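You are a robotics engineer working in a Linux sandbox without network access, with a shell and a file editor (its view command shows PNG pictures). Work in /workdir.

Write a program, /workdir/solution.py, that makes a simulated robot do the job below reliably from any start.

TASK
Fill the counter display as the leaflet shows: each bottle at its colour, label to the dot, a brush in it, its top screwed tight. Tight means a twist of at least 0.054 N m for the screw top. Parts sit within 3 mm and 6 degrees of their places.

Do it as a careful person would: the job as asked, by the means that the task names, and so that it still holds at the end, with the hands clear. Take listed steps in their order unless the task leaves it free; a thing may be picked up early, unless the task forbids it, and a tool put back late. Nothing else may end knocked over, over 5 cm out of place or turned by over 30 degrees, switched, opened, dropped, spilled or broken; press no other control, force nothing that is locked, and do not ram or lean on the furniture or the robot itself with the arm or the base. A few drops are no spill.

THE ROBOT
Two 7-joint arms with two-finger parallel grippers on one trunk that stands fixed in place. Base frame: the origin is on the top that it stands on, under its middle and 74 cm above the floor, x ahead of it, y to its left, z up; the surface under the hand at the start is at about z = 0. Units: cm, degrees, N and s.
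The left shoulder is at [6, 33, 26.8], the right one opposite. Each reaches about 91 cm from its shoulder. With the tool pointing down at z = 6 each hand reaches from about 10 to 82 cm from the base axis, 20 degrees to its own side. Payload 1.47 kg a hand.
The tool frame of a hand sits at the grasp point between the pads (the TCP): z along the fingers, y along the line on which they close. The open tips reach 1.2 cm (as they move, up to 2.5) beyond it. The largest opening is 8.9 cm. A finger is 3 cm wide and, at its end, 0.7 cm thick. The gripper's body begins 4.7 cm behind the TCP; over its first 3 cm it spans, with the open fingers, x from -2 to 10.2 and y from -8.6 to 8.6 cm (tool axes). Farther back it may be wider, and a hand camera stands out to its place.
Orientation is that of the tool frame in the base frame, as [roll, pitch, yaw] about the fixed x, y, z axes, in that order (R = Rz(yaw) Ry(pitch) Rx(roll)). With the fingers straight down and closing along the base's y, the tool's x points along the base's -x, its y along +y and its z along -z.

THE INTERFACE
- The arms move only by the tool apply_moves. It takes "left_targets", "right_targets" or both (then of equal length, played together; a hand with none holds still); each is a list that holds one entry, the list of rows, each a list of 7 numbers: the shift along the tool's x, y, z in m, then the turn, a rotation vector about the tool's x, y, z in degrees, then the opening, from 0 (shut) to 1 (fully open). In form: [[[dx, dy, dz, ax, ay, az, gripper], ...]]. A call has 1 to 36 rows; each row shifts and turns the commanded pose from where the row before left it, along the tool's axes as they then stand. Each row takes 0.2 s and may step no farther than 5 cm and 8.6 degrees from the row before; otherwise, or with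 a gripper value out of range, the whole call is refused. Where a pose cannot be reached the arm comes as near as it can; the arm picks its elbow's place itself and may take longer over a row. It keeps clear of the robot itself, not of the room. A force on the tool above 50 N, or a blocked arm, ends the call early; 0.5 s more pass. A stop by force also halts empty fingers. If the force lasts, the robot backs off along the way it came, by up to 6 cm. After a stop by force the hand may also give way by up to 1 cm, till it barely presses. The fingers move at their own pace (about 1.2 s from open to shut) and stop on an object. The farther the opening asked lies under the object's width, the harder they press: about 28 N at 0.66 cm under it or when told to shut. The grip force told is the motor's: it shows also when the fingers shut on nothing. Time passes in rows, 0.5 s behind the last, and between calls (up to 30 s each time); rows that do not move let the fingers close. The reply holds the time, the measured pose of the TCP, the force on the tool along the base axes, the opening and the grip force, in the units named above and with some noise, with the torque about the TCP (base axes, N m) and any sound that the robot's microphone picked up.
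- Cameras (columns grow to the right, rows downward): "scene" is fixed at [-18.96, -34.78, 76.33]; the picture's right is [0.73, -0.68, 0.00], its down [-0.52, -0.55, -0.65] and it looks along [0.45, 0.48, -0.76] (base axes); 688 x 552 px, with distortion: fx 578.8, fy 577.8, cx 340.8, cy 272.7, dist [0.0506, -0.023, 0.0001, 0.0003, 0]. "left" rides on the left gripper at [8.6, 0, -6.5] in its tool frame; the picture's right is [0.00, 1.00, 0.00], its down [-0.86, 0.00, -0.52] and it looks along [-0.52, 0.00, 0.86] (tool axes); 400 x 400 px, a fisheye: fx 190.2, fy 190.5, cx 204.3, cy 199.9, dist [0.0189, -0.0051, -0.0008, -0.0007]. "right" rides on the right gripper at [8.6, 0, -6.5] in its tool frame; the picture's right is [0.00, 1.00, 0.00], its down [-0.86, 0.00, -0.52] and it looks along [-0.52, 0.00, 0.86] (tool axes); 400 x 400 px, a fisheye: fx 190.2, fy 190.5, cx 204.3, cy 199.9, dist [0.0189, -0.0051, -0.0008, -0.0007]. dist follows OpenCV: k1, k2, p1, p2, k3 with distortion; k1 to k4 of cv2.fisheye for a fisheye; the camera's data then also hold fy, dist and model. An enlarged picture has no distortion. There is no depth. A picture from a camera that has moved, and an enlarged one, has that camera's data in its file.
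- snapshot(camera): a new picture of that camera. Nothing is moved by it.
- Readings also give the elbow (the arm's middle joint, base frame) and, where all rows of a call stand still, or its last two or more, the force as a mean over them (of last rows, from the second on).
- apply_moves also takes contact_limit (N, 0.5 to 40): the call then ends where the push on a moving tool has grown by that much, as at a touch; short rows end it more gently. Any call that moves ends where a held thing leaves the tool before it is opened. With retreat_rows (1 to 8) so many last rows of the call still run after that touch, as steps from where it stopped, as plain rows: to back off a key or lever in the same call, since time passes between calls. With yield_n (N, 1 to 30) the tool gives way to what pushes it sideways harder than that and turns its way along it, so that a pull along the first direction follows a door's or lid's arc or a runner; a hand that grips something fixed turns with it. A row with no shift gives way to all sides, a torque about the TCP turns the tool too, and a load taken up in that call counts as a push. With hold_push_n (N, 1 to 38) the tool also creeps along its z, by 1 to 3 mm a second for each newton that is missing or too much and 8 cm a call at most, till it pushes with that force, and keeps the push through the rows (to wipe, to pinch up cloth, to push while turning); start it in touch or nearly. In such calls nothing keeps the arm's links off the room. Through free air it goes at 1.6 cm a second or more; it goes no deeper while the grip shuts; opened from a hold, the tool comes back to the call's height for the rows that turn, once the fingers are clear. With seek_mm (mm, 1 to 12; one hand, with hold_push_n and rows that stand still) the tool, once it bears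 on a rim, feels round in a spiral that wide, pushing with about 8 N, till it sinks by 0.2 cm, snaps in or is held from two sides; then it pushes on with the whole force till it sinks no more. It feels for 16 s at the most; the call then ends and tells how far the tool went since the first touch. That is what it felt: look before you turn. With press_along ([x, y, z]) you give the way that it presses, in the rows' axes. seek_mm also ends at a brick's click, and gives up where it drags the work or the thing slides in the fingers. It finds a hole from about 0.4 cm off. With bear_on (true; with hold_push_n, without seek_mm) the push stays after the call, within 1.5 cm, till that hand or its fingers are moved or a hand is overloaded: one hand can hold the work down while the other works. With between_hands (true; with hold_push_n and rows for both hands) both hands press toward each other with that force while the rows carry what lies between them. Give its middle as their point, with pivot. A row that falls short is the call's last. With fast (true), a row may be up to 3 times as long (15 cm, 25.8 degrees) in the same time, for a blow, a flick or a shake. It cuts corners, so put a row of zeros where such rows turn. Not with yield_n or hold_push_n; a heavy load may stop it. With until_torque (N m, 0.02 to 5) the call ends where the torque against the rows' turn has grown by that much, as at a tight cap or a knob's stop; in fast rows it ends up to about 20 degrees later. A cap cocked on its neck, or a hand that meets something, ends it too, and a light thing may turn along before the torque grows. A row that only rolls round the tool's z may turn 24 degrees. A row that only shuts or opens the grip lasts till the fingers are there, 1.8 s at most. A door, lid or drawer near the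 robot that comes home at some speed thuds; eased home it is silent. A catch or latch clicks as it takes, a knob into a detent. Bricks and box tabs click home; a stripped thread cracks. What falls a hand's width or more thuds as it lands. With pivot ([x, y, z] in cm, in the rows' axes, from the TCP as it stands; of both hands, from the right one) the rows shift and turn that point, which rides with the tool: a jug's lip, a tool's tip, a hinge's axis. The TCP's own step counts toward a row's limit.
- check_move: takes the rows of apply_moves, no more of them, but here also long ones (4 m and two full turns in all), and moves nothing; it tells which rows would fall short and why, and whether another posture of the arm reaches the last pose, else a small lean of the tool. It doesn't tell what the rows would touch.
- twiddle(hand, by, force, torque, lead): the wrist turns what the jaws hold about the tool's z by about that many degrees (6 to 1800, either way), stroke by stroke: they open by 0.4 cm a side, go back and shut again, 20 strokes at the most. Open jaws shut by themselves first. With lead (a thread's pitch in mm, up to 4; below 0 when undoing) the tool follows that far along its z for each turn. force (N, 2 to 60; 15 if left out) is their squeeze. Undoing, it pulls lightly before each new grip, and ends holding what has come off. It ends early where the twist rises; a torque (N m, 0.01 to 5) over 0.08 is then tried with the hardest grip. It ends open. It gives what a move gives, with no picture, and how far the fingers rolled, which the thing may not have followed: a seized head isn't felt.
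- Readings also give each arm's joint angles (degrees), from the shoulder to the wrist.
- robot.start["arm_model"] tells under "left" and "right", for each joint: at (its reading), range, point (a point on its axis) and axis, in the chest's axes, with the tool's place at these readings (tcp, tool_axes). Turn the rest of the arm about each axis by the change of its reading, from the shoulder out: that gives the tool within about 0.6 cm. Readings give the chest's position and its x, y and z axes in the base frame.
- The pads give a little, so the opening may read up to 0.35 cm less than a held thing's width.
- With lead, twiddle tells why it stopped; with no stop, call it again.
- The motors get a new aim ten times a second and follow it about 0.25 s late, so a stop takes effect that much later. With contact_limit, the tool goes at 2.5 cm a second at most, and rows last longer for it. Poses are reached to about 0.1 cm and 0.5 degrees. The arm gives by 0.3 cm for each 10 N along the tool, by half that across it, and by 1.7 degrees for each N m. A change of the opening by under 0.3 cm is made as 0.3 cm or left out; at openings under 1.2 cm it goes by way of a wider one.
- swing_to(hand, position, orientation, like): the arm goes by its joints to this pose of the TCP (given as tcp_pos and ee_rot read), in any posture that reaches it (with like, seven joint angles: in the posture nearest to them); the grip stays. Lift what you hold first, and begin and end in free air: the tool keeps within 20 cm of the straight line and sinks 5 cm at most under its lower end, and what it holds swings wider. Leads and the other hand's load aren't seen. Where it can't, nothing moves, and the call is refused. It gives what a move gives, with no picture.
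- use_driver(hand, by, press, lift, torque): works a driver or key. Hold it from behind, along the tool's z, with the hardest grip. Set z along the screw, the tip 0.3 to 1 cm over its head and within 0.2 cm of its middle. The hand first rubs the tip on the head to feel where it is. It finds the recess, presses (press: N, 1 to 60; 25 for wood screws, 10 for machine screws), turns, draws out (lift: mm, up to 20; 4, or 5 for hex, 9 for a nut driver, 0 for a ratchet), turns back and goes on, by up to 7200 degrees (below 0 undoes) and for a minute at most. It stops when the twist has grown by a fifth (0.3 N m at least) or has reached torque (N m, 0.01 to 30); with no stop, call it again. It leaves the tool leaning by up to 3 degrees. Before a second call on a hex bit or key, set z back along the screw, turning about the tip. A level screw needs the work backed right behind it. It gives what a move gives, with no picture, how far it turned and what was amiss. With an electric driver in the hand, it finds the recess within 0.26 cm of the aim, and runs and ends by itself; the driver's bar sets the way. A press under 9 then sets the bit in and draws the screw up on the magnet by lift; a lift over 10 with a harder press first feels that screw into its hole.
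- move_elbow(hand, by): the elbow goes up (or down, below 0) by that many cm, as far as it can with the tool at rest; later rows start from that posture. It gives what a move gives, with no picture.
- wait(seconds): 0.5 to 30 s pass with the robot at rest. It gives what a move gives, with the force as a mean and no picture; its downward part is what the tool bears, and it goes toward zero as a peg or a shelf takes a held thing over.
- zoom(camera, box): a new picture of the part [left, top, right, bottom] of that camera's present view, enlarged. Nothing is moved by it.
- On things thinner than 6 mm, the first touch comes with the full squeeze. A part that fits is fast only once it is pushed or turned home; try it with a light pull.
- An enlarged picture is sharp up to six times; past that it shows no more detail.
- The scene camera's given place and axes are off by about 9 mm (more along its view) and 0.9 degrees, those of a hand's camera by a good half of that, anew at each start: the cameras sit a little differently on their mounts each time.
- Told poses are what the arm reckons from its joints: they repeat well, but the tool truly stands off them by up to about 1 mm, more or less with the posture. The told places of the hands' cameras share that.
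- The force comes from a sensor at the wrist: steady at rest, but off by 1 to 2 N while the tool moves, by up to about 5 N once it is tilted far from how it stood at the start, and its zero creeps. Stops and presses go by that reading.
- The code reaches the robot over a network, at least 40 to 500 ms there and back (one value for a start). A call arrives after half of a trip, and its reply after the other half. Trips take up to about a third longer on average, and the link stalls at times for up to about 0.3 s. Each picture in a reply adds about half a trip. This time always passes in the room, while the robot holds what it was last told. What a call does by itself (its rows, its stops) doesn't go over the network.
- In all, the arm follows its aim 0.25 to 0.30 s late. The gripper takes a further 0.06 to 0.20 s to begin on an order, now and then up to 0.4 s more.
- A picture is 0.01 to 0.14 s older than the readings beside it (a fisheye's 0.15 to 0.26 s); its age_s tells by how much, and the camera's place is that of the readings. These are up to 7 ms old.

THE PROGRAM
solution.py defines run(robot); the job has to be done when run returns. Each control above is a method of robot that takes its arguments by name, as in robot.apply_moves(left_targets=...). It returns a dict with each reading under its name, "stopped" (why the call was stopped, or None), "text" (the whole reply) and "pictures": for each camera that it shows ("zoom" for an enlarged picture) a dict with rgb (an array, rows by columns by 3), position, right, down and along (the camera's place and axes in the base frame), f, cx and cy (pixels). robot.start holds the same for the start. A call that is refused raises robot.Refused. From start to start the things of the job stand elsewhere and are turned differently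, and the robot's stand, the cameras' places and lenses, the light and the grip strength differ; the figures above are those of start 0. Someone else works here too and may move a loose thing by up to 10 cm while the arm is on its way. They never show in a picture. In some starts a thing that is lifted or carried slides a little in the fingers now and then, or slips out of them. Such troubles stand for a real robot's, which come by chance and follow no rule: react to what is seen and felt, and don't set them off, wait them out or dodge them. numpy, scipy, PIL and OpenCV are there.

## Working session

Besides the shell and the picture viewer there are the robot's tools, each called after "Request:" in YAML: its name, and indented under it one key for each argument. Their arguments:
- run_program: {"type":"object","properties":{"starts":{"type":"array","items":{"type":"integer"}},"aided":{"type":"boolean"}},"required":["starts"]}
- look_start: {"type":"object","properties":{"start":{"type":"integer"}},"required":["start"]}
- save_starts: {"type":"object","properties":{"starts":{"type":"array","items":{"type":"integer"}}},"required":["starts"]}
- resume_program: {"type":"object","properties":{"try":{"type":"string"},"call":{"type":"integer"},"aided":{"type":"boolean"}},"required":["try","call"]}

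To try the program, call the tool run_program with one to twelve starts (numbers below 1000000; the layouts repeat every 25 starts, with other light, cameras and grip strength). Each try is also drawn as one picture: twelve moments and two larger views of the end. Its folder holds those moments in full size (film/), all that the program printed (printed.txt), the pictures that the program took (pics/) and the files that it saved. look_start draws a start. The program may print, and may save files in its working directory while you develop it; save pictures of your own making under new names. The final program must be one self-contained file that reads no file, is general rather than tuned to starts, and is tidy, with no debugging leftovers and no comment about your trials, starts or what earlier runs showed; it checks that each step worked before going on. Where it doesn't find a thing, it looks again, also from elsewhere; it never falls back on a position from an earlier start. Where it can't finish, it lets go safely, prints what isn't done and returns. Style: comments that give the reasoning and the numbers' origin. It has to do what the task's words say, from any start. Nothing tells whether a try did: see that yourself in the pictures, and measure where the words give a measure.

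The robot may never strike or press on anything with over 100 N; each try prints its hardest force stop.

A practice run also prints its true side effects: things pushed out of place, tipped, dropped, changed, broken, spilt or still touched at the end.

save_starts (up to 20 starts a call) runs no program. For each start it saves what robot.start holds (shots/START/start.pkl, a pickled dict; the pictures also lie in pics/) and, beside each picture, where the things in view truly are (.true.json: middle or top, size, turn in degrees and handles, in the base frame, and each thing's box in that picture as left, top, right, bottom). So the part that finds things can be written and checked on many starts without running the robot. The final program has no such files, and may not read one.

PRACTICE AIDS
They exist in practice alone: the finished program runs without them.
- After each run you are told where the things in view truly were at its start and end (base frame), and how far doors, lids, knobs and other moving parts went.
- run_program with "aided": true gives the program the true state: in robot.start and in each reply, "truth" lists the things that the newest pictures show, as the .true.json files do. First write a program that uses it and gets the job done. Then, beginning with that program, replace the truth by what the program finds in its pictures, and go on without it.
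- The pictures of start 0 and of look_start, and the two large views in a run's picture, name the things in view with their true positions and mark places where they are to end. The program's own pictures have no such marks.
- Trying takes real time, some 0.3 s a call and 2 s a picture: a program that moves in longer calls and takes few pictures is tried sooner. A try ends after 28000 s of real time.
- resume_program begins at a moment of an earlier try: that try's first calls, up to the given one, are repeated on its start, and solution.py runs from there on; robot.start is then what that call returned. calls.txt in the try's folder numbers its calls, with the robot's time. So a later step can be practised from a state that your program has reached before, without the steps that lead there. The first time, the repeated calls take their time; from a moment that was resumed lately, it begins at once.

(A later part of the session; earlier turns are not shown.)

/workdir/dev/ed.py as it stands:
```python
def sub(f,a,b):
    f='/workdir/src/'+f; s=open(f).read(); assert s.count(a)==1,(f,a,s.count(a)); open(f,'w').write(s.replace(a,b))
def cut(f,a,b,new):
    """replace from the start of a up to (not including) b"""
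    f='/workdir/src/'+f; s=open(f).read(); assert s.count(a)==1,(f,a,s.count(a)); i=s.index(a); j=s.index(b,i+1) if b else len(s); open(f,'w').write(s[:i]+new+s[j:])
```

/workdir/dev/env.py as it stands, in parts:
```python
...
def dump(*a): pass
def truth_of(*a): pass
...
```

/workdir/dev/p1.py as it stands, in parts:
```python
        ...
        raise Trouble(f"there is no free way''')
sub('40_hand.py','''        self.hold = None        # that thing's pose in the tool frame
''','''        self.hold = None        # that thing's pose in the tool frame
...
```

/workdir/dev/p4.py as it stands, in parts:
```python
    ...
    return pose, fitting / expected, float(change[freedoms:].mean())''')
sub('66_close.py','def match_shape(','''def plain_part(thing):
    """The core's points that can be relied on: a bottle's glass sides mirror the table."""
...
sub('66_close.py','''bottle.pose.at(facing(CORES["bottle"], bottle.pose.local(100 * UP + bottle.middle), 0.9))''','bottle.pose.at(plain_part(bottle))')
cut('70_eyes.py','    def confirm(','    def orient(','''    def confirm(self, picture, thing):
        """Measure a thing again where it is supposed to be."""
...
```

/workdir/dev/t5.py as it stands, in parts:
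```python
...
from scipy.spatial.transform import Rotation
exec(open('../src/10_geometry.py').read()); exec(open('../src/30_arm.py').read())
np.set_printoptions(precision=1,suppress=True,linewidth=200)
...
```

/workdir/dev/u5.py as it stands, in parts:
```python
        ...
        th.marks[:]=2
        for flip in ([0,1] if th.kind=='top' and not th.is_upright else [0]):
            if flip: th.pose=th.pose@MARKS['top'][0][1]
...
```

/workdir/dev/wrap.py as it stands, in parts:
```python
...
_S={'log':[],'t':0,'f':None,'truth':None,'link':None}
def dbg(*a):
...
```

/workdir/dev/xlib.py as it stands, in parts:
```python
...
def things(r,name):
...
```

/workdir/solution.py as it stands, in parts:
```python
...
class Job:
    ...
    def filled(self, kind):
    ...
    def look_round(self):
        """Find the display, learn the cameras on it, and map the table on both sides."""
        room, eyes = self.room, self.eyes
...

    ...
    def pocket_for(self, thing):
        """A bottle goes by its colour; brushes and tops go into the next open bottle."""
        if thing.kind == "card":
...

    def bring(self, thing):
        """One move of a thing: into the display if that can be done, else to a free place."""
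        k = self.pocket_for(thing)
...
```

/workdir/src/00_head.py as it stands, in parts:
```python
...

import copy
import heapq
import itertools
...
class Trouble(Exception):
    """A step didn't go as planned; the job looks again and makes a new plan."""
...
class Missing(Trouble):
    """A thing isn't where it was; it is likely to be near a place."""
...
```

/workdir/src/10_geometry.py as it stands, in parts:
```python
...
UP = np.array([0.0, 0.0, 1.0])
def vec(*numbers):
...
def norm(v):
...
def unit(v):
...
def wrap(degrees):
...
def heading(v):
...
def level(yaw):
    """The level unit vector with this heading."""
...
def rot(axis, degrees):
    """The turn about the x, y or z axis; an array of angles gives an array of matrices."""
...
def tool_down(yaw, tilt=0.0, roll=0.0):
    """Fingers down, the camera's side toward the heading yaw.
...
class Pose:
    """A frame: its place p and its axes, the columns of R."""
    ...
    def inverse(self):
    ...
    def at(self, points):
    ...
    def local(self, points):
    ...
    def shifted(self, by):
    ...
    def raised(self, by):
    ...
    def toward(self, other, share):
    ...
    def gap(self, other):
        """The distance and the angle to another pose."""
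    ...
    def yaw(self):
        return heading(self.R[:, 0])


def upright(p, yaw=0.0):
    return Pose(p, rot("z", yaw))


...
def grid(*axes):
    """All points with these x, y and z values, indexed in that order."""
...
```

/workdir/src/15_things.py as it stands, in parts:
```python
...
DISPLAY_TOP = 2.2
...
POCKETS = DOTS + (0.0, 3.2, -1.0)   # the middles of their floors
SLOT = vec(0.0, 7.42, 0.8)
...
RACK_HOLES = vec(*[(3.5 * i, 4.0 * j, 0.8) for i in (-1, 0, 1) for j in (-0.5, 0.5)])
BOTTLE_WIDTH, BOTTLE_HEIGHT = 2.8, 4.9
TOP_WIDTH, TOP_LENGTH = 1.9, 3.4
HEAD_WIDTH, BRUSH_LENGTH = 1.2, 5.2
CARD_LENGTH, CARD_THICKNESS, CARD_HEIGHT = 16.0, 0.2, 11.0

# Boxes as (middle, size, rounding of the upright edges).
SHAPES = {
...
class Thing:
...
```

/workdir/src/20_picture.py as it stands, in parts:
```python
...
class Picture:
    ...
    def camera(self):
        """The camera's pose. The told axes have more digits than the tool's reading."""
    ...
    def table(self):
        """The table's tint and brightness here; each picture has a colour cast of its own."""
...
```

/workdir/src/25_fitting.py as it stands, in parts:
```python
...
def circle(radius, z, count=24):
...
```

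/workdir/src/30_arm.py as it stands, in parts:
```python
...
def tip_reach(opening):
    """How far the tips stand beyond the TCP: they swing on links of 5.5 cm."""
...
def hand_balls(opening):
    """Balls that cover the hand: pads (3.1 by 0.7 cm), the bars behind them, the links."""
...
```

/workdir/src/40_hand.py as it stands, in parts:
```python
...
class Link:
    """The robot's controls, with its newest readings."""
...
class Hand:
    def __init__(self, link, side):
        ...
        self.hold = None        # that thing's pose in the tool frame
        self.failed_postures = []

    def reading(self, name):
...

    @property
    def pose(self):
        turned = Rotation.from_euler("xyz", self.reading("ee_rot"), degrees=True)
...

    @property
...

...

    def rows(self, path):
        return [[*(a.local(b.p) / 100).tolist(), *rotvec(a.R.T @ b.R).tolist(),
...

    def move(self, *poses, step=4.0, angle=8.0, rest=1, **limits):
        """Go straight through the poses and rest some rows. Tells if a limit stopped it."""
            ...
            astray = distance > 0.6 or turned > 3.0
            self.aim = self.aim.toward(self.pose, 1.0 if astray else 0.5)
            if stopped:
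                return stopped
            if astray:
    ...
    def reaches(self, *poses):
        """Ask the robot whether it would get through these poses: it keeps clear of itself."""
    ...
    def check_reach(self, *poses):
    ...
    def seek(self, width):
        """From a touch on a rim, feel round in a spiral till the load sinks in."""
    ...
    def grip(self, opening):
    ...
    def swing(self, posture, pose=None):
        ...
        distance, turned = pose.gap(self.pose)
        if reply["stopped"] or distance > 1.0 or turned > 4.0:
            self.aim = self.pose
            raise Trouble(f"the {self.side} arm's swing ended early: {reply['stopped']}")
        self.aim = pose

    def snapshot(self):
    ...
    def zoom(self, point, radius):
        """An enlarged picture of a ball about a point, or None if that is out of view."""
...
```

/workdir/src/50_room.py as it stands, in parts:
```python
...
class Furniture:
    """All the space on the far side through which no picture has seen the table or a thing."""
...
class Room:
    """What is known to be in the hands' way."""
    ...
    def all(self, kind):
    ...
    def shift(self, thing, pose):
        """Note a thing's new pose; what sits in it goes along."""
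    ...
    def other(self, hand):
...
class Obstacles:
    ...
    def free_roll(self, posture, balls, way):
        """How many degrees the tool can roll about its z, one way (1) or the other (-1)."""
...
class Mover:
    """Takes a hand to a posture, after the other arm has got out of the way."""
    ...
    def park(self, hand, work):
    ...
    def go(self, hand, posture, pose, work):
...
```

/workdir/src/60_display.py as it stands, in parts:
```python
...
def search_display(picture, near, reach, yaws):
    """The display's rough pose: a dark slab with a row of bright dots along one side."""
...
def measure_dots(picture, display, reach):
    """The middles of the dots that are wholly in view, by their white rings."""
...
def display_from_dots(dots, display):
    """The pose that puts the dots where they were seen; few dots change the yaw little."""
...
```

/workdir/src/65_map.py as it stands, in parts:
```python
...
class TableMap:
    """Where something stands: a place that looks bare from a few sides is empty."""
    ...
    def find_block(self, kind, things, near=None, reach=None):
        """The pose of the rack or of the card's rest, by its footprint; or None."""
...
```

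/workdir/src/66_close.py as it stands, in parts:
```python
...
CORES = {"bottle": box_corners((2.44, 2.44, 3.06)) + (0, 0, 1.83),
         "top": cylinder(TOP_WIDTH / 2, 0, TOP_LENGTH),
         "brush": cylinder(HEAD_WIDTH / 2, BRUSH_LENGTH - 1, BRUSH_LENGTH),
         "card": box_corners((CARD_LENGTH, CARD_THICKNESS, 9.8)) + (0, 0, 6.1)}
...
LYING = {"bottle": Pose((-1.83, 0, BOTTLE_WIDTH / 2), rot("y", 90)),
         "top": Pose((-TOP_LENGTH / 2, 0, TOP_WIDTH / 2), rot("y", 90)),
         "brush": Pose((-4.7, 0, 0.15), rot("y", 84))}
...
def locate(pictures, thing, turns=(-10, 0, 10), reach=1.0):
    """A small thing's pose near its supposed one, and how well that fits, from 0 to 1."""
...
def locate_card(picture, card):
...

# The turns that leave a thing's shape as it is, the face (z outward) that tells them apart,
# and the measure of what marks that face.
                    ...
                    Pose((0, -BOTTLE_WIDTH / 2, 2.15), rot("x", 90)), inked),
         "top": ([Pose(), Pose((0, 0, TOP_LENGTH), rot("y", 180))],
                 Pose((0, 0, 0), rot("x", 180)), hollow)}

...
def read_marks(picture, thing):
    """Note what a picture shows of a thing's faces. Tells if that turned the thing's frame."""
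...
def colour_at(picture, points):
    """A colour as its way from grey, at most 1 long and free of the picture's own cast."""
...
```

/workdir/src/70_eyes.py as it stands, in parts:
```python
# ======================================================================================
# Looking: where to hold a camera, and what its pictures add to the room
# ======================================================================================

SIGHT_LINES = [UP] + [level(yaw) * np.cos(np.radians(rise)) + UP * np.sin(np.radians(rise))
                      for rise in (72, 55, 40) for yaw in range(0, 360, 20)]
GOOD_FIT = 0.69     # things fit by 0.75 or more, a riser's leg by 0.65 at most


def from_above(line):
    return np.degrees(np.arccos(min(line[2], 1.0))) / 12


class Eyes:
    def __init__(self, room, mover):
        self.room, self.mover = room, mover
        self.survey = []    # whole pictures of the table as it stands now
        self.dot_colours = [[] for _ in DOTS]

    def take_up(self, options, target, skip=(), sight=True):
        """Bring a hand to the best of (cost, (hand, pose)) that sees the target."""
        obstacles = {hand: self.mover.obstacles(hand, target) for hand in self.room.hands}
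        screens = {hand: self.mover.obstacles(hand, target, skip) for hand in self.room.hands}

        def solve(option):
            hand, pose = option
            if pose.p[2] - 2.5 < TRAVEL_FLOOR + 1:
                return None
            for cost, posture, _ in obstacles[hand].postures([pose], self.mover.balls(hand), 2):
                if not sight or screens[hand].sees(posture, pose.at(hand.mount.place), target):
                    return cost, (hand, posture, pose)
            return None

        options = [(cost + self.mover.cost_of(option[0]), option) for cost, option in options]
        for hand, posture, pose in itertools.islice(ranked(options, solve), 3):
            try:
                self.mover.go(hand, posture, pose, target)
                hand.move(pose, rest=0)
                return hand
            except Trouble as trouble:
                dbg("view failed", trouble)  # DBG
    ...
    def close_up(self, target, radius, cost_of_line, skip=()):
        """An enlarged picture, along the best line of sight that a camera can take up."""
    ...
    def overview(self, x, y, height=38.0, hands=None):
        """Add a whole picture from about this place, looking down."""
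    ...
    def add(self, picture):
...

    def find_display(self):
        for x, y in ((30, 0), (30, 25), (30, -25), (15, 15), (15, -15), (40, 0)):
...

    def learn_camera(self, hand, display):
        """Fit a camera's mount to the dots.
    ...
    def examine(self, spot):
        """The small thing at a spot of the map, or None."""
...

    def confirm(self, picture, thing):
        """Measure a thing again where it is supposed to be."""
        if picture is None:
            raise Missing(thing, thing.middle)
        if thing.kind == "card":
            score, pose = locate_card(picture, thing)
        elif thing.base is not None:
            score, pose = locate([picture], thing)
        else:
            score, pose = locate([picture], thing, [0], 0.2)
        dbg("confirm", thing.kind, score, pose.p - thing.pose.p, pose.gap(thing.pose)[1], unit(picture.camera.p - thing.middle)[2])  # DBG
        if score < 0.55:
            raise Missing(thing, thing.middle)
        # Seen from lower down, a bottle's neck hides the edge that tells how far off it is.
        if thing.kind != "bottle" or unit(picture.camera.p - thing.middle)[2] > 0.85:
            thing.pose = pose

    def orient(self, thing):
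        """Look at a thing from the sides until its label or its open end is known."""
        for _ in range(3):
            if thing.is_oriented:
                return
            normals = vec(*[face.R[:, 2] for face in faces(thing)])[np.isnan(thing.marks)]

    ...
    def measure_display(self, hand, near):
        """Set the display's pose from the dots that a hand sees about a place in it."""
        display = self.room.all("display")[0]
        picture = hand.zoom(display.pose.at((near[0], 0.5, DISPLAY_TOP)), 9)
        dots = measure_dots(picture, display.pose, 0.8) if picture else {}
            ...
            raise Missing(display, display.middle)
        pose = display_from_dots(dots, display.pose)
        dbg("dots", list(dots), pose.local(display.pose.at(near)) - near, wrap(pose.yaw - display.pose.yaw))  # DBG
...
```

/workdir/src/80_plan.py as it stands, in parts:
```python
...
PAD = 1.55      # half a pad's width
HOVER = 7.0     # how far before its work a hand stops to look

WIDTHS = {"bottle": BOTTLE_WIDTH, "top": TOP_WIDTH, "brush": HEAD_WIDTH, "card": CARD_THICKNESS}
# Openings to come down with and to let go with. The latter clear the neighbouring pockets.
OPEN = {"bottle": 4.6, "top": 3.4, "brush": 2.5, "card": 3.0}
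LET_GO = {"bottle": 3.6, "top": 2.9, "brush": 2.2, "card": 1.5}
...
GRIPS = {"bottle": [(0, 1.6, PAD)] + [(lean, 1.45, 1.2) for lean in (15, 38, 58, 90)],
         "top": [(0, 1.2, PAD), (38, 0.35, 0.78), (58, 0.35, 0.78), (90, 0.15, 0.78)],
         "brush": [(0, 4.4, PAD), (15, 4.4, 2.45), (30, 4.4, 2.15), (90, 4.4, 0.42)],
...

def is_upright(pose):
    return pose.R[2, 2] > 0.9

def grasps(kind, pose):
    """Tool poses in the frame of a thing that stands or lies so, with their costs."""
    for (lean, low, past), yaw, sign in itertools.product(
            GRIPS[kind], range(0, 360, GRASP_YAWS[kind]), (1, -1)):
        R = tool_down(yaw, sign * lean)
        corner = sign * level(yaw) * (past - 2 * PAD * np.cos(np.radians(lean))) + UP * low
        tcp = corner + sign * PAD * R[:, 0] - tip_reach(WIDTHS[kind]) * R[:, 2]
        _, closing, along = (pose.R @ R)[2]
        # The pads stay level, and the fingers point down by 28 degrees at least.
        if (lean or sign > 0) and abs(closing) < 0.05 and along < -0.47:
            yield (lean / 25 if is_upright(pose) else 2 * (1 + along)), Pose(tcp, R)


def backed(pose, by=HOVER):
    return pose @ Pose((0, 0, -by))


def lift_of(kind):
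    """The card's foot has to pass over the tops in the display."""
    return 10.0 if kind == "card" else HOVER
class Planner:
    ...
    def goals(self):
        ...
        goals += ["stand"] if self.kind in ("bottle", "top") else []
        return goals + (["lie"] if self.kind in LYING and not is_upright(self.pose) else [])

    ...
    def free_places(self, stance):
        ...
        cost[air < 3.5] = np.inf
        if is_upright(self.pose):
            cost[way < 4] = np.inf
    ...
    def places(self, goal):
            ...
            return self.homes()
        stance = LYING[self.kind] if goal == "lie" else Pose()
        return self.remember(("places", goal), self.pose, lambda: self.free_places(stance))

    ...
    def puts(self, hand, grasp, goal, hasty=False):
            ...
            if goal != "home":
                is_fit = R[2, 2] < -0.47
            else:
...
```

```bash
cd /workdir/dev; python3 - <<'EOF'
from ed import *
cut('80_plan.py','def is_upright(pose):','def backed','''def grasps(kind, pose):
    """Tool poses in the frame of a thing that stands or lies so, with their costs."""
    for (lean, low, past), yaw, sign in itertools.product(
            GRIPS[kind], range(0, 360, GRASP_YAWS[kind]), (1, -1)):
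        R = tool_down(yaw, sign * lean)
        corner = sign * level(yaw) * (past - 2 * PAD * np.cos(np.radians(lean))) + UP * low
        grasp = Pose(corner + sign * PAD * R[:, 0] - tip_reach(WIDTHS[kind]) * R[:, 2], R)
        if pose.R[2, 2] < -0.9:
            grasp = END_FOR_END @ grasp
        if (lean or sign > 0) and is_handy(pose.R @ grasp.R):
            yield (lean / 25 if pose.is_upright else 2 * (1 + (pose @ grasp).R[2, 2])), grasp


def is_handy(R):
    """At the table the pads have to be level, and the fingers to point down by 28 degrees."""
    return abs(R[2, 1]) < 0.05 and R[2, 2] < -0.47


''')
sub('80_plan.py','not is_upright(self.pose)','not self.pose.is_upright')
sub('80_plan.py','if is_upright(self.pose):','if self.pose.is_upright:')
sub('80_plan.py','is_fit = R[2, 2] < -0.47','is_fit = is_handy(R)')
sub('80_plan.py','''        stance = LYING[self.kind] if goal == "lie" else Pose()
''','''        stance = Pose()
        if goal == "lie":
            middle = self.pose.at(CORES[self.kind].mean(axis=0))
            is_on_head = self.pose.R[2, 2] < -0.9
            stance = LYING[self.kind] if is_on_head else self.pose.shifted(-middle * (1, 1, 0))
''')
sub('10_geometry.py','''        return heading(self.R[:, 0])
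''','''        return heading(self.R[:, 0])

    @property
    def is_upright(self):
        return self.R[2, 2] > 0.9
''')
cut('15_things.py','''    @property
    def is_upright''','''    @property
    def is_oriented''','')
sub('66_close.py','''         "top": ([Pose(), Pose((0, 0, TOP_LENGTH), rot("y", 180))],
                 Pose((0, 0, 0), rot("x", 180)), hollow)}''','''         "top": ([Pose(), END_FOR_END], Pose((0, 0, 0), rot("x", 180)), hollow)}''')
sub('66_close.py','''# The turns that leave a thing's shape''','''END_FOR_END = Pose((0, 0, TOP_LENGTH), rot("y", 180))

# The turns that leave a thing's shape''')

cut('70_eyes.py','    def confirm(','    def orient','''    def confirm(self, picture, thing):
        """Measure a thing again where it is supposed to be."""
        if picture is None:
            raise Missing(thing, thing.middle)
        steepness = unit(picture.camera.p - thing.middle)[2]
        if thing.kind == "card":
            score, pose = locate_card(picture, thing)
        elif thing.kind == "bottle":
            score, pose = locate([picture], thing, [0], 0.2)
        else:
            score, pose = locate([picture], thing)
        dbg("confirm", thing.kind, score, pose.p - thing.pose.p, pose.gap(thing.pose)[1], steepness)  # DBG
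        # Seen from low down, a thing stands against more than the table.
        if score < (0.55 if steepness > 0.65 else 0.35):
            raise Missing(thing, thing.middle)
        if thing.kind == "bottle":
            # Unless the view is steep, the neck hides the edge that tells how far off it is.
            pose = thing.pose.toward(pose, float(np.clip((steepness - 0.82) / 0.12, 0, 1)))
        elif steepness < 0.65 and thing.kind != "card":
            pose = thing.pose.toward(pose, 0.5)
        thing.pose = pose

''')

open('/workdir/src/85_work.py','w').write('''# ======================================================================================
# Taking and putting
# ======================================================================================

# Where a thing's foot sits in the display, and how high above that it would meet the rim
# which it has to pass: a pocket's, a neck's, a brush's head or the slot's.
SEAT_HEIGHTS = {"bottle": 1.2, "brush": 1.9, "top": 5.5}
RIMS = {"bottle": 1.0, "brush": 4.2, "top": 1.6, "card": DISPLAY_TOP - SLOT[2]}
SLIDE = 1.0     # room for a load that has slid down in the fingers

THREAD_PITCH = 0.3
# The task asks for 0.054 N m, and the torque reads to 0.015. The thread runs freely for
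# nearly two turns; then its twist rises to 0.1 within 25 degrees, where it bottoms out.
SNUG, TIGHT = 0.03, 0.085


def seat_of(kind, k):
    return SLOT if kind == "card" else vec(*POCKETS[k][:2], SEAT_HEIGHTS[kind])


def tries(spread, pitch, count):
    """Shifts along two axes, the likeliest first for errors of this spread."""
    steps = pitch * np.arange(-8, 9)
    shifts = grid(steps, steps).reshape(-1, 2)
    return shifts[np.argsort(norm(shifts / spread), kind="stable")[:count]]


class Worker:
    def __init__(self, room, mover, eyes):
        self.room, self.mover, self.eyes = room, mover, eyes

    def grasp(self, hand, thing, tool):
        """From over a thing, go down and shut the fingers on it."""
        hand.move(backed(tool, HOVER - 2), rest=0)
        if hand.move(tool, contact_limit=5) and hand.pose.gap(tool)[0] > 0.3:
            hand.move(backed(tool), rest=0)
            raise Missing(thing, thing.middle)
        hand.grip(max(WIDTHS[thing.kind] - 0.8, 0))
        dbg("gripped", thing.kind, hand.side, hand.opening, tool.local(hand.pose.p))  # DBG
        if not hand.holds(WIDTHS[thing.kind]):
            hand.grip(OPEN[thing.kind])
            hand.move(backed(tool), rest=0)
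            raise Missing(thing, thing.middle)
        # The pads centre the thing between them, but along them it stays where it was.
        hand.hold = (tool.inverse() @ thing.pose).shifted(-tool.local(hand.pose.p) * (1, 0, 1))
        hand.load = thing

    def take(self, thing, hand, posture, grasp):
        hand.grip(OPEN[thing.kind])
        self.mover.go(hand, posture, backed(thing.pose @ grasp), thing.middle)
        hand.move(backed(thing.pose @ grasp), rest=0)
        is_card = thing.kind == "card"
        picture = hand.zoom(thing.pose.at(CORES[thing.kind].mean(axis=0)), 9 if is_card else 4)
        try:
            self.eyes.confirm(picture, thing)
            if read_marks(picture, thing):
                raise Trouble(f"the {thing.kind} is turned otherwise than it seemed")
            tool = thing.pose @ grasp
            hand.check_reach(backed(tool), tool, tool.raised(lift_of(thing.kind)))
            self.grasp(hand, thing, tool)
        except Missing:
            hand.failed_postures.append(posture)
            raise
        thing.base = thing.home = None
        hand.move(tool.raised(lift_of(thing.kind)), step=2.5, rest=0)
        hand.zoom(hand.pose.at(hand.hold.at(CORES[thing.kind].mean(axis=0))), 3.5)  # DBG

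    def let_go(self, hand, pose):
        """Open, note the thing's pose and draw back."""
        thing, hand.load = hand.load, None
        thing.pose = pose
        hand.grip(LET_GO[thing.kind])
        hand.move(backed(hand.aim, 3), step=1.5, rest=0)
        hand.move(backed(hand.aim, HOVER - 3), rest=0)

    def carry(self, hand, posture, place):
        """Bring the load over a place; gives the tool's pose for that place."""
        tool = place @ hand.hold.inverse()
        self.mover.go(hand, posture, tool.raised(lift_of(hand.load.kind)), tool.p)
        hand.move(tool.raised(lift_of(hand.load.kind)), rest=0)
        hand.check_reach(tool, backed(tool))
        hand.zoom(hand.pose.at(hand.hold.at(CORES[hand.load.kind].mean(axis=0))), 3.5)  # DBG
        return tool

    @staticmethod
    def touch_down(hand, tool, limit, step):
        """Go down to just under a pose; gives how far over it the hand met something."""
        hand.move(tool.raised(-0.3), step=step, contact_limit=limit)
        return hand.pose.p[2] - tool.p[2]

    def set_down(self, hand, posture, place):
        tool = self.carry(hand, posture, place)
        hand.move(tool.raised(SLIDE + 0.5), rest=0)
        height = self.touch_down(hand, tool.raised(-0.3), 2.5, 0.15)
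        dbg("set down", hand.load.kind, height - 0.3, hand.reading("wrist_force"))  # DBG
        self.let_go(hand, place)

    def insert(self, hand, posture, place, k):
        """Put the load into the display, which is measured again from right over the place."""
        thing, display = hand.load, self.room.all("display")[0]
        seat = display.pose.inverse() @ place
        self.carry(hand, posture, place)
        self.eyes.measure_display(hand, seat.p)
        place = display.pose @ seat
        over = hand.aim
        try:
            if thing.kind == "card":
                self.slot_in(hand, place)
            else:
                self.feel_in(hand, place @ hand.hold.inverse())
        except Trouble:
            hand.move(hand.aim.raised(over.p[2] - hand.aim.p[2]), rest=0)
            raise
        thing.base, thing.home = display, k
        try:
            if thing.kind == "top":
                self.screw(hand)
        finally:
            self.let_go(hand, place.raised(-0.3 * (thing.kind == "top")))

    def tighten(self, top, hand, posture, place, grasp):
        """Take hold again of a top that sits on its bottle, and screw it on."""
        display = self.room.all("display")[0]
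        seat = display.pose.inverse() @ place
        hand.grip(LET_GO["top"])
        self.mover.go(hand, posture, backed(place @ grasp), place.p)
        self.eyes.measure_display(hand, seat.p)
        top.pose = display.pose @ seat
        hand.check_reach(backed(top.pose @ grasp), top.pose @ grasp)
        self.grasp(hand, top, top.pose @ grasp)
        try:
            self.screw(hand)
        finally:
            self.let_go(hand, top.pose)

    def feel_in(self, hand, tool):
        """Lower the load past its rim; where it lands on that, try a little beside it."""
        kind = hand.load.kind
        # The pads fix the thing's place across them; along them it is known less well.
        along_pads = np.cross(tool.R[:, 1], UP)
        pitch = {"bottle": 0.09, "brush": 0.25, "top": 0.12}[kind]
        for along, across in tries((1.0, 0.55), pitch, 19):
            aim = tool.shifted(along * along_pads + across * tool.R[:, 1])
            hand.move(aim.raised(RIMS[kind] + SLIDE), rest=0)
            height = self.touch_down(hand, aim, 4, 0.4)
            if 0.3 < height < RIMS[kind] - 0.3 and kind == "bottle":
                height = self.touch_down(hand, aim, 6, 0.3)     # it rubs on a wall
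            dbg("feel", kind, along, across, height, aim.local(hand.pose.p), hand.reading("wrist_force"))  # DBG
            if height < {"bottle": 0.7, "brush": 1.2, "top": 0.45}[kind]:
                return
        raise Trouble(f"the {kind} doesn't go in")

    def slot_in(self, hand, place):
        """The slot is only 0.1 cm wider and longer than the card, so one corner goes in first.

        With that corner drawn against the slot's end, the other one just clears the rim.
        """
        rim, half = place.raised(RIMS["card"]), vec(CARD_LENGTH / 2, 0, 0)

        def tool(end, lean, inset, across, depth, yaw=0.0):
            """One corner leads by a lean, so far from its end of the slot and under the rim."""
            corner = Pose(end * half + (-end * inset, across, -depth),
                          rot("z", yaw) @ rot("y", end * lean))
            return rim @ corner @ Pose(-end * half) @ hand.hold.inverse()

        def corner(end):
            return rim.local((hand.pose @ hand.hold).at(end * half))

        # Touching the display beside the slot tells how the card now sits in the fingers.
        end = np.sign(hand.hold.R[0, 0])
        hand.move(tool(-end, 6, 0, 0.7, -8), rest=0)
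        heights = {}
        for each in (-end, end):
            hand.move(tool(each, 6, 0, 0.7, -SLIDE - 0.8), rest=0)
            self.touch_down(hand, tool(each, 6, 0, 0.7, 1.0), 1.5, 0.1)
            heights[each] = corner(each)[2]
            hand.move(hand.aim.raised(1.0), rest=0)
        droop = np.degrees((heights[1] - heights[-1]) / CARD_LENGTH)
        dbg("card heights", heights, droop)  # DBG
        hand.hold = hand.hold @ Pose((0, 0, -(heights[1] + heights[-1]) / 2), rot("y", droop))

        for _, across in tries((0.01, 1.0), 0.08, 11):
            hand.move(tool(end, 6, 1.5, across, -0.45), rest=0)
            hand.move(tool(end, 6, 1.5, across, 0.5), step=0.08, contact_limit=1.5)
            dbg("corner", across, corner(end))  # DBG
            if corner(end)[2] < -0.3:
                break
        else:
            raise Trouble("the card's corner doesn't find the slot")
        if not hand.move(tool(end, 6, -1.2, across, 0.5), step=0.08, contact_limit=2):
            raise Trouble("the card's corner doesn't find the slot's end")
        wall = CARD_LENGTH / 2 - end * corner(end)[0]
        dbg("wall", wall, corner(end), hand.reading("wrist_force"))  # DBG
        for press, yaw in ((0.12, 0), (0.2, 0), (0.15, 0.4), (0.15, -0.4), (0.3, 0)):
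            hand.move(tool(end, 3.5, wall - press, across, 0.5, yaw), angle=1.0)
            dbg("  pressed", hand.reading("wrist_force"), hand.reading("ft_torque"))  # DBG
            hand.move(tool(end, 0, wall - press, across, 0.5, yaw), angle=0.25, contact_limit=3.5)
            dbg("level", press, yaw, corner(end), corner(-end), hand.reading("wrist_force"), hand.reading("ft_torque"))  # DBG
            if corner(-end)[2] < -0.3:
                hand.move(tool(end, 0, wall, across, 0.6, yaw))
                height = self.touch_down(hand, tool(end, 0, wall, across, RIMS["card"], yaw), 5, 0.12)
                dbg("card down", height, hand.reading("wrist_force"), hand.reading("ft_torque"))  # DBG
                if height < 0.2:
                    return
        raise Trouble("the card doesn't go down into the slot")

    def screw(self, hand):
        """Turn the top, stroke by stroke and down its thread, until it is tight."""
        obstacles = self.mover.obstacles(hand, skip=[hand.load])
        balls = hand_balls(LET_GO["top"])

        def twist():
            return -float(hand.reading("ft_torque") @ hand.pose.R[:, 2])

        def stroke(by, pitch=0.0):
            return [hand.aim @ upright((0, 0, pitch * angle / 360), angle)
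                    for angle in np.linspace(0, by, 4)[1:]]

        def room_to_roll(way):
            room = obstacles.free_roll(hand.posture, balls, way)
            while room > 0 and not hand.reaches(*stroke(way * room)):
                room -= 15 * (1 + room // 90)
            return max(room, 0)

        hand.move(hand.aim, rest=2)
        slack, room, turned = twist(), room_to_roll(1), 0.0
        while turned < 1200:
            load = twist() - slack
            dbg("screw", turned, room, round(load, 3), hand.reading("wrist_force"), hand.pose.p[2])  # DBG
            if load > TIGHT:
                hand.load.is_tight = True
                return
            if room < 10:
                top, hand.load = hand.load, None
                try:
                    hand.grip(LET_GO["top"])
                    room = room_to_roll(-1)
                    if room < 30:
                        raise Trouble("there is no room to turn the top")
                    hand.move(*stroke(-room), angle=23.5, rest=2)
                    slack = twist()
                    hand.grip(TOP_WIDTH - 0.8)
                finally:
                    hand.load = top
                continue
            # The arm runs on for a quarter of a second after a stop, so it turns slowly,
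            # and by small steps at rest once the twist rises.
            start, by = hand.pose, 5.0 if load > SNUG else min(room, 165)
            hand.move(*stroke(by, THREAD_PITCH), angle=5.0, rest=2, until_torque=0.05)
            rolled = max((start.inverse() @ hand.pose).yaw, 2.0)
            turned, room = turned + rolled, room - rolled
        raise Trouble("the top doesn't get tight")


''')
sub('40_hand.py','''    def rows(self, path):''','''    def holds(self, width):
        """The pads give a little, so the opening reads up to 0.35 cm under the width."""
        return width - min(0.45, 0.6 * width) < self.opening < width + 0.3

    def check_load(self):
        if self.load is not None and not self.holds(WIDTHS[self.load.kind]):
            thing, self.load = self.load, None
            raise Missing(thing, self.pose.p)

    def rows(self, path):''')
sub('40_hand.py','''            self.aim = self.aim.toward(self.pose, 1.0 if astray else 0.5)
''','''            self.aim = self.aim.toward(self.pose, 1.0 if astray else 0.5)
            self.check_load()
''')
sub('40_hand.py','''        if reply["stopped"] or distance > 1.0 or turned > 4.0:
            self.aim = self.pose
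            raise Trouble(f"the {self.side} arm's swing ended early: {reply['stopped']}")
        self.aim = pose
''','''        astray = reply["stopped"] or distance > 1.0 or turned > 4.0
        self.aim = self.pose if astray else pose
        self.check_load()
        if astray:
            raise Trouble(f"the {self.side} arm's swing ended early: {reply['stopped']}")
''')
sub('80_plan.py','''WIDTHS = {"bottle": BOTTLE_WIDTH, "top": TOP_WIDTH, "brush": HEAD_WIDTH, "card": CARD_THICKNESS}
''','')
sub('15_things.py','''CARD_LENGTH, CARD_THICKNESS, CARD_HEIGHT = 16.0, 0.2, 11.0
''','''CARD_LENGTH, CARD_THICKNESS, CARD_HEIGHT = 16.0, 0.2, 11.0
WIDTHS = {"bottle": BOTTLE_WIDTH, "top": TOP_WIDTH, "brush": HEAD_WIDTH, "card": CARD_THICKNESS}
''')
EOF
grep -n "is_upright" ../src/*.py
```

```text
../src/10_geometry.py:100:    def is_upright(self):
../src/80_plan.py:32:            yield (lean / 25 if pose.is_upright else 2 * (1 + (pose @ grasp).R[2, 2])), grasp
../src/80_plan.py:66:        return goals + (["lie"] if self.kind in LYING and not self.pose.is_upright else [])
../src/80_plan.py:93:        if self.pose.is_upright:
```

```bash
cd /workdir/dev; cat > ../src/90_job.py <<'EOF'
# ======================================================================================
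# Finding the things, at first and again
# ======================================================================================

# The leaflet's steps in their order, and how many things each of them takes.
STEPS = {"bottle": 6, "brush": 6, "top": 6, "card": 1}


class Finder:
    def __init__(self, room, mover, eyes):
        self.room, self.mover, self.eyes = room, mover, eyes

    def lacks(self, *kinds):
        return any(len(self.room.all(kind)) < STEPS[kind] for kind in kinds)

    def look_round(self):
        """Find the display, learn the cameras on it, and map the table on both sides."""
        room, eyes = self.room, self.eyes
        for hand in room.hands:
            hand.move(hand.aim.raised(max(33 - hand.aim.p[2], 0)), rest=0)
            eyes.add(hand.snapshot())
        display = eyes.find_display()
        for hand in sorted(room.hands, key=self.mover.cost_of):
            display = eyes.learn_camera(hand, display)
            side = np.sign(hand.arm.shoulder[1])
            for x, y in ((46, 8), (46, 34), (22, 36)):
                eyes.overview(x, display.p[1] + side * y, hands=[hand])
            eyes.overview(12, side * 14, hands=[hand])
        room.things = [Thing("display", display)]
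        table = TableMap(eyes.survey)
        self.find_blocks(table)
        room.furniture = Furniture(eyes.survey, room.things)
        self.find_small_things(table)
        room.furniture = Furniture(eyes.survey, room.things)

    def find_blocks(self, table, kinds=("rack", "rest"), near=None):
        """Find the rack with its brushes and the rest with its card, or note that they moved."""
        for kind in kinds:
            known = self.room.all(kind)
            others = [thing for thing in self.room.things
                      if thing not in known and thing.base not in known]
            pose = table.find_block(kind, others, near, 15)
            if pose is not None and known:
                if abs(wrap(pose.yaw - known[0].pose.yaw)) > 90:
                    pose = pose @ upright((0, 0, 0), 180)
                self.room.shift(known[0], pose)
            elif pose is not None:
                block = Thing(kind, pose)
                rider, seats = ("brush", RACK_HOLES) if kind == "rack" else ("card", [UP * 0.6])
                self.room.things += [block] + [Thing(rider, pose @ Pose(p), block) for p in seats]

    def find_at(self, spot):
        """Look closely at a spot. Tells if a thing was there that wasn't known."""
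        thing = self.eyes.examine(spot * (1, 1, 0))
        if thing is None or not self.lacks(thing.kind) or any(
                norm(thing.middle - other.middle) < 1.5 for other in self.room.things):
            return False
        dbg("found", thing.kind, thing.middle, thing.pose.R[2, 2], truth_of(thing.kind, thing.middle))  # DBG
        self.room.things.append(thing)
        return True

    def find_small_things(self, table, near=None, most_misses=8):
        spots = table.spots(self.room.things)
        dbg("spots", np.array([score for score, _ in spots[:18]]))  # DBG
        for _, spot in spots:
            if not self.lacks("bottle", "brush", "top") or most_misses == 0:
                break
            is_near = near is None or norm((spot - near)[:2]) < 16
            if is_near and all(norm((thing.middle - spot)[:2]) > 2.2 for thing in self.room.things):
                most_misses -= not self.find_at(spot)

    def map_again(self, near=None):
        """A new map, about a place or of the whole table."""
        self.eyes.survey = []
        if near is None:
            middle = self.room.all("display")[0].middle[1]
            places = [(x, middle + y) for y in range(-42, 43, 21) for x in (14, 30, 46)]
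        else:
            x, y = np.clip(near[0], 14, 36), near[1]
            places = [(x - 6, y - 14), (x + 10, y - 10), (x, y), (x + 10, y + 10), (x - 6, y + 14)]
        for x, y in places:
            self.eyes.overview(x, y)
        return TableMap(self.eyes.survey)

    def search_table(self):
        table = self.map_again()
        self.find_blocks(table, [kind for kind in ("rack", "rest") if not self.room.all(kind)])
        self.find_small_things(table, most_misses=12)

    def find_again(self, thing, near):
        """A thing may have been moved by 10 cm, or have dropped from the hand."""
        if thing.kind == "display":
            self.room.shift(thing, self.eyes.find_display(thing.pose))
            return
        if thing.base is not None and thing.home is None:
            block, before = thing.base, thing.base.pose
            self.find_blocks(self.map_again(block.middle), [block.kind], block.pose.p)
            if thing.troubles < 3 or before.gap(block.pose)[0] > 0.5:
                return
        self.room.things.remove(thing)
        if not self.find_at(near):
            self.find_small_things(self.map_again(near), near, most_misses=3)


# ======================================================================================
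# The job
# ======================================================================================

class Job:
    def __init__(self, robot):
        self.link = Link(robot)
        self.room = Room([Hand(self.link, side) for side in ("left", "right")])
        self.mover = Mover(self.room)
        self.eyes = Eyes(self.room, self.mover)
        self.finder = Finder(self.room, self.mover, self.eyes)
        self.worker = Worker(self.room, self.mover, self.eyes)

    def done(self, kind):
        return [thing for thing in self.room.all(kind)
                if thing.home is not None and (kind != "top" or thing.is_tight)]

    def pocket_for(self, thing):
        """A bottle goes by its colour; brushes and tops go into the next open bottle."""
        others = self.room.all(thing.kind)
        free = sorted(set(range(len(POCKETS))) - {other.home for other in others})
        if thing.kind != "bottle":
            return free[0]
        loose = [bottle for bottle in others if bottle.home is None]
        dots = vec(*[np.median(self.eyes.dot_colours[k], axis=0) for k in free])
        _, best = linear_sum_assignment(norm(vec(*[b.colour for b in loose])[:, None] - dots))
        return free[best[loose.index(thing)]]

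    def bring(self, thing):
        """One move of a thing: into the display if that can be done, else to a free place."""
        k = self.pocket_for(thing)
        hand = next((hand for hand in self.room.hands if hand.load is thing), None)
        if hand is None:
            self.eyes.study(thing)
            planner = Planner(self.room, self.mover, thing, seat_of(thing.kind, k))
            hand, posture, grasp = planner.best_take()
            dbg("TAKE", thing.kind, k, thing.middle, hand.side, "lean", np.degrees(np.arccos(-grasp.R[2, 2] * 0.9999999)), posture.round())  # DBG
            self.worker.take(thing, hand, posture, grasp)
        planner = Planner(self.room, self.mover, thing, seat_of(thing.kind, k))
        goals = planner.goals()
        # What didn't go in may sit askew in the fingers; it is better taken anew.
        for goal in goals[1:] + goals[:1] if hand.has_missed else goals:
            plan = planner.best_put(hand, hand.hold.inverse(), goal)
            dbg("PUT", goal, plan and (plan[1].p, plan[0].round()))  # DBG
            if plan and goal == "home":
                return self.worker.insert(hand, *plan, k)
            if plan:
                return self.worker.set_down(hand, *plan)
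        return self.put_aside(hand)

    def put_aside(self, hand):
        """Set a load down at any free place, as it is."""
        planner = Planner(self.room, self.mover, hand.load, None)
        for goal in ("stand", "lie")[:2 - hand.load.pose.is_upright]:
            for _, posture, place in planner.puts(hand, hand.hold.inverse(), goal):
                return self.worker.set_down(hand, posture, place)
        raise Trouble(f"there is no place for the {hand.load.kind}")

    def tighten(self, top):
        planner = Planner(self.room, self.mover, top, seat_of("top", top.home) - UP * 0.3)
        _, grasp = next(grasps("top", Pose()))
        plans = [(cost, hand, posture, place) for hand in self.room.hands for cost, posture, place
                 in itertools.islice(planner.puts(hand, grasp, "home"), 1)]
        if not plans:
            raise Trouble("no hand can turn a top")
        self.worker.tighten(top, *min(plans, key=lambda plan: plan[0])[1:], grasp)

    def next_thing(self, kind):
        """What a hand holds; else the nearest thing, leaving those that gave trouble for last."""
        here = (self.mover.working or self.room.hands[0]).pose.p
        held = [hand.load for hand in self.room.hands if hand.load is not None]
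        waiting = held or [thing for thing in self.room.all(kind) if thing not in self.done(kind)]
        return min(waiting, key=lambda thing: (thing.troubles, norm(thing.middle - here)),
                   default=None)

    def step(self, kind):
        """One of the leaflet's steps. After any trouble it looks again and plans anew."""
        missing, searches, troubles = None, 0, 0
        for _ in range(70):
            thing, count = self.next_thing(kind), len(self.done(kind))
            if count == STEPS[kind]:
                return
            if troubles > 12 or (thing is None and searches > 2):
                break
            try:
                if missing is not None:
                    missing, lost = None, missing
                    self.finder.find_again(lost.thing, lost.near)
                elif thing is None or (self.finder.lacks(kind) and searches == 0):
                    searches += 1
                    self.finder.search_table()
                elif thing.home is not None:
                    self.tighten(thing)
                else:
                    self.bring(thing)
            except Trouble as trouble:
                dbg("TROUBLE", trouble); dump(self, "trouble")  # DBG
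                missing = trouble if isinstance(trouble, Missing) else None
                troubles += 1
                if thing is not None:
                    thing.troubles += 1
            if len(self.done(kind)) > count:
                dbg("DONE", kind, count + 1, truth_of(kind, thing.middle))  # DBG
                searches = troubles = 0
                for hand in self.room.hands:
                    hand.failed_postures = []
        raise Trouble(f"a {kind} can't be found or brought to its place")

    def do(self):
        for tries_left in (2, 1, 0):
            try:
                self.finder.look_round()
                break
            except Trouble as trouble:
                dbg("TROUBLE", trouble)  # DBG
                self.eyes.forget()
                if not tries_left:
                    raise
        dump(self, "seen")  # DBG
        for kind in STEPS:
            self.step(kind)

    def withdraw(self):
        """Set down what is still held, and take both arms up and away from the table."""
        for hand in self.room.hands:
            with contextlib.suppress(Trouble):
                if hand.load is not None:
                    self.put_aside(hand)
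        for hand in sorted(self.room.hands, key=self.mover.cost_of):
            with contextlib.suppress(Trouble):
                self.mover.park(hand, vec(60, 0, 0))


def run(robot):
    job = Job(robot)
    try:
        job.do()
        print("The display is filled.")
    except Trouble as trouble:
        left = [f"{count - len(job.done(kind))} x {kind}" for kind, count in STEPS.items()
                if len(job.done(kind)) < count]
        print(f"Not done: {', '.join(left)}, as {trouble}.")
    job.withdraw()
EOF
python3 - <<'EOF'
from ed import *
sub('00_head.py','import copy\n','import contextlib\nimport copy\n')
sub('40_hand.py','''        self.failed_postures = []
''','''        self.has_missed = False     # the load didn't go in with this hold
        self.failed_postures = []
''')
sub('85_work.py','''        hand.load = thing

    def take''','''        hand.load, hand.has_missed = thing, False

    def take''')
sub('85_work.py','''        except Trouble:
            hand.move(hand.aim.raised(over.p[2] - hand.aim.p[2]), rest=0)
''','''        except Trouble:
            hand.has_missed = True
            hand.move(hand.aim.raised(over.p[2] - hand.aim.p[2]), rest=0)
''')
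sub('70_eyes.py','''        self.room, self.mover = room, mover
        self.survey = []    # whole pictures of the table as it stands now
''','''        self.room, self.mover = room, mover
        self.forget()

    def forget(self):
        self.survey = []    # whole pictures of the table as it stands now
''')
cut('70_eyes.py','    def find_display(','    def learn_camera','''    def find_display(self, before=None):
        """The display's pose, from anywhere on the table or from near where it was before."""
        y0 = 0 if before is None else before.p[1]
        yaws = range(0, 360, 4) if before is None else before.yaw + np.arange(-60, 61, 3)
        for x, y in ((30, 0), (30, 25), (30, -25), (15, 15), (15, -15), (40, 0)):
            picture = self.overview(x, y0 + y)
            pose = picture and search_display(picture, vec(22, y0 + y, 0), 32, yaws)
            if pose is not None and before is None:
                return pose
            if pose is not None:
                picture = self.close_up(pose.at((0, 0, DISPLAY_TOP)), 15,
                                        lambda line: from_above(line) / 2 + 2 * line @ pose.R[:, 1],
                                        self.room.things)
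                dots = measure_dots(picture, pose, 1.5) if picture else {}
                if len(dots) > 3 and self.are_right(picture, dots):
                    return display_from_dots(dots, pose)
        raise Trouble("the display is not to be seen")

    def are_right(self, picture, dots):
        """A display that was moved by a whole pitch shows other colours at the same places."""
        return all(norm(colour_at(picture, dot + circle(0.4, 0))
                        - np.median(self.dot_colours[k], axis=0)) < 0.4 for k, dot in dots.items())

''')
cut('70_eyes.py','    def orient(','            normals =','''    def study(self, thing):
        """Look at the card's face, and at other things until the label or open end is known."""
        if thing.kind == "card":
            picture = self.close_up(thing.middle, 11, skip=[thing, thing.base],
                                    cost_of_line=lambda v: 4 - 4 * abs(v @ thing.pose.R[:, 1]))
            self.confirm(picture, thing)
        for _ in range(3):
            if thing.is_oriented:
                return
''')
cut('70_eyes.py','''        picture = hand.zoom(display.pose.at((near[0], 0.5''','''        pose = display_from_dots(dots, display.pose)''','''        dots = {}
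        for x, radius in ((near[0], 9), (0.6 * near[0], 15)):
            picture = hand.zoom(display.pose.at((x, 0.5, DISPLAY_TOP)), radius)
            more = measure_dots(picture, display.pose, 0.8) if picture else {}
            if not self.are_right(picture, more):
                raise Missing(display, display.middle)
            dots.update(more)
            if len(dots) >= 2:
                break
        if not dots:
            raise Missing(display, display.middle)
''')
EOF
cat > s1.py <<'EOF'

_feel = Worker.feel_in
def feel_test(self, hand, tool):
    kind = hand.load.kind
    _S[kind] = _S.get(kind, 0) + 1
    if kind != 'brush' and _S[kind] <= 2:
        along_pads = np.cross(tool.R[:, 1], UP)
        for along, across in {'bottle': [[(0.35, 0.1), (-0.2, -0.15)], [(-0.5, 0.0), (0.0, 0.15)]], 'top': [[(0.2, 0.0), (-0.4, 0.1)], [(0.0, -0.2), (0.55, 0.0)]]}[kind][_S[kind] - 1]:
            aim = tool.shifted(along * along_pads + across * tool.R[:, 1])
            hand.move(aim.raised(RIMS[kind] + SLIDE), rest=0)
            h0 = self.touch_down(hand, aim, 3, 0.3)
            t = _S['t']
            if h0 > 0.3: hand.seek(0.6)
            dbg('SEEK', kind, along, across, h0, '%.0fs' % (_S['t'] - t), tool.local(hand.pose.p), tool.gap(hand.pose)[1], hand.reading('wrist_force'))
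            hand.move(hand.aim.raised(tool.p[2] + 7 - hand.aim.p[2]), step=1.0, rest=0)
            hand.move(tool.raised(7))
            self.eyes.measure_display(hand, self.room.all('display')[0].pose.local(tool.p))
            hand.zoom(hand.pose.at(hand.hold.at(CORES[kind].mean(axis=0))), 3.5)
            dbg('   truth', truth_of(kind, (hand.pose @ hand.hold).at((0, 0, {'bottle': 2.45, 'top': 1.7}[kind]))))
    return _feel(self, hand, tool)
Worker.feel_in = feel_test
EOF
cd ..; python3 dev/build.py dev s1.py; sed -i 's/th.is_upright/th.pose.is_upright/g' dev/u5.py; cd dev; timeout 100 python3 u5.py | head -12
```

```text
2455 lines
14 [38. 32.] 0 stand ('right', 58, 'cam -0.5', [13.0, -9.0]) 1.3s
14 [38. 32.] 0 lie ('left', 90, 'cam 0.0', [23.0, -20.0]) 1.4s
14 [26. 32.] 0 lie ('right', 90, 'cam 0.0', [40.0, 4.0]) 1.5s
14 [26. 32.] 0 lie ('right', 90, 'cam 0.0', [40.0, 4.0]) 1.9s
14 [16. 44.] 0 stand ('left', 58, 'cam -0.5', [28.0, 24.0]) 0.7s
14 [16. 44.] 0 lie ('left', 90, 'cam -0.0', [24.0, -18.0]) 0.7s
14 [32. 29.] 0 lie ('left', 90, 'cam -0.0', [21.0, -17.0]) 2.5s
14 [32. 29.] 0 stand ('left', 38, 'cam 0.8', [13.0, 0.0]) 0.9s
14 [21. 41.] 0 stand ('left', 38, 'cam 0.8', [13.0, 0.0]) 0.9s
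14 [21. 41.] 0 stand ('left', 38, 'cam 0.8', [13.0, 0.0]) 1.7s
14 [40. 51.] 0 lie None 0.1s
14 [40. 51.] 0 stand ('left', 38, 'cam 0.8', [13.0, 0.0]) 1.1sTraceback (most recent call last):
  File "/workdir/dev/u5.py", line 15, in <module>
    print(d[-2:],th.middle.round()[:2],int(th.pose.is_upright),g,plan and (plan[0].side,int(np.degrees(np.arccos(-plan[2].R[2,2]*.99999))),'cam %.1f'%(th.pose@plan[2]).R[2,0],put[1].p.round()[:2].tolist()),'%.1fs'%(time.time()-t0),flush=True)
    ~~~~~^^^^^^^^^^^^^^^^^^^^^^^^^^^^^^^^^^^^^^^^^^^^^^^^^^^^^^^^^^^^^^^^^^^^^^^^^^^^^^^^^^^^^^^^^^^^^^^^^^^^^^^^^^^^^^^^^^^^^^^^^^^^^^^^^^^^^^^^^^^^^^^^^^^^^^^^^^^^^^^^^^^^^^^^^^^^^^^^^^^^^^^^^^^^^^^^^^^^^^^^^^^^^^^^^^^^^^^^^^^^^^^^^^^^^^^^^
BrokenPipeError: [Errno 32] Broken pipe
Exception ignored on flushing sys.stdout:
BrokenPipeError: [Errno 32] Broken pipe
```

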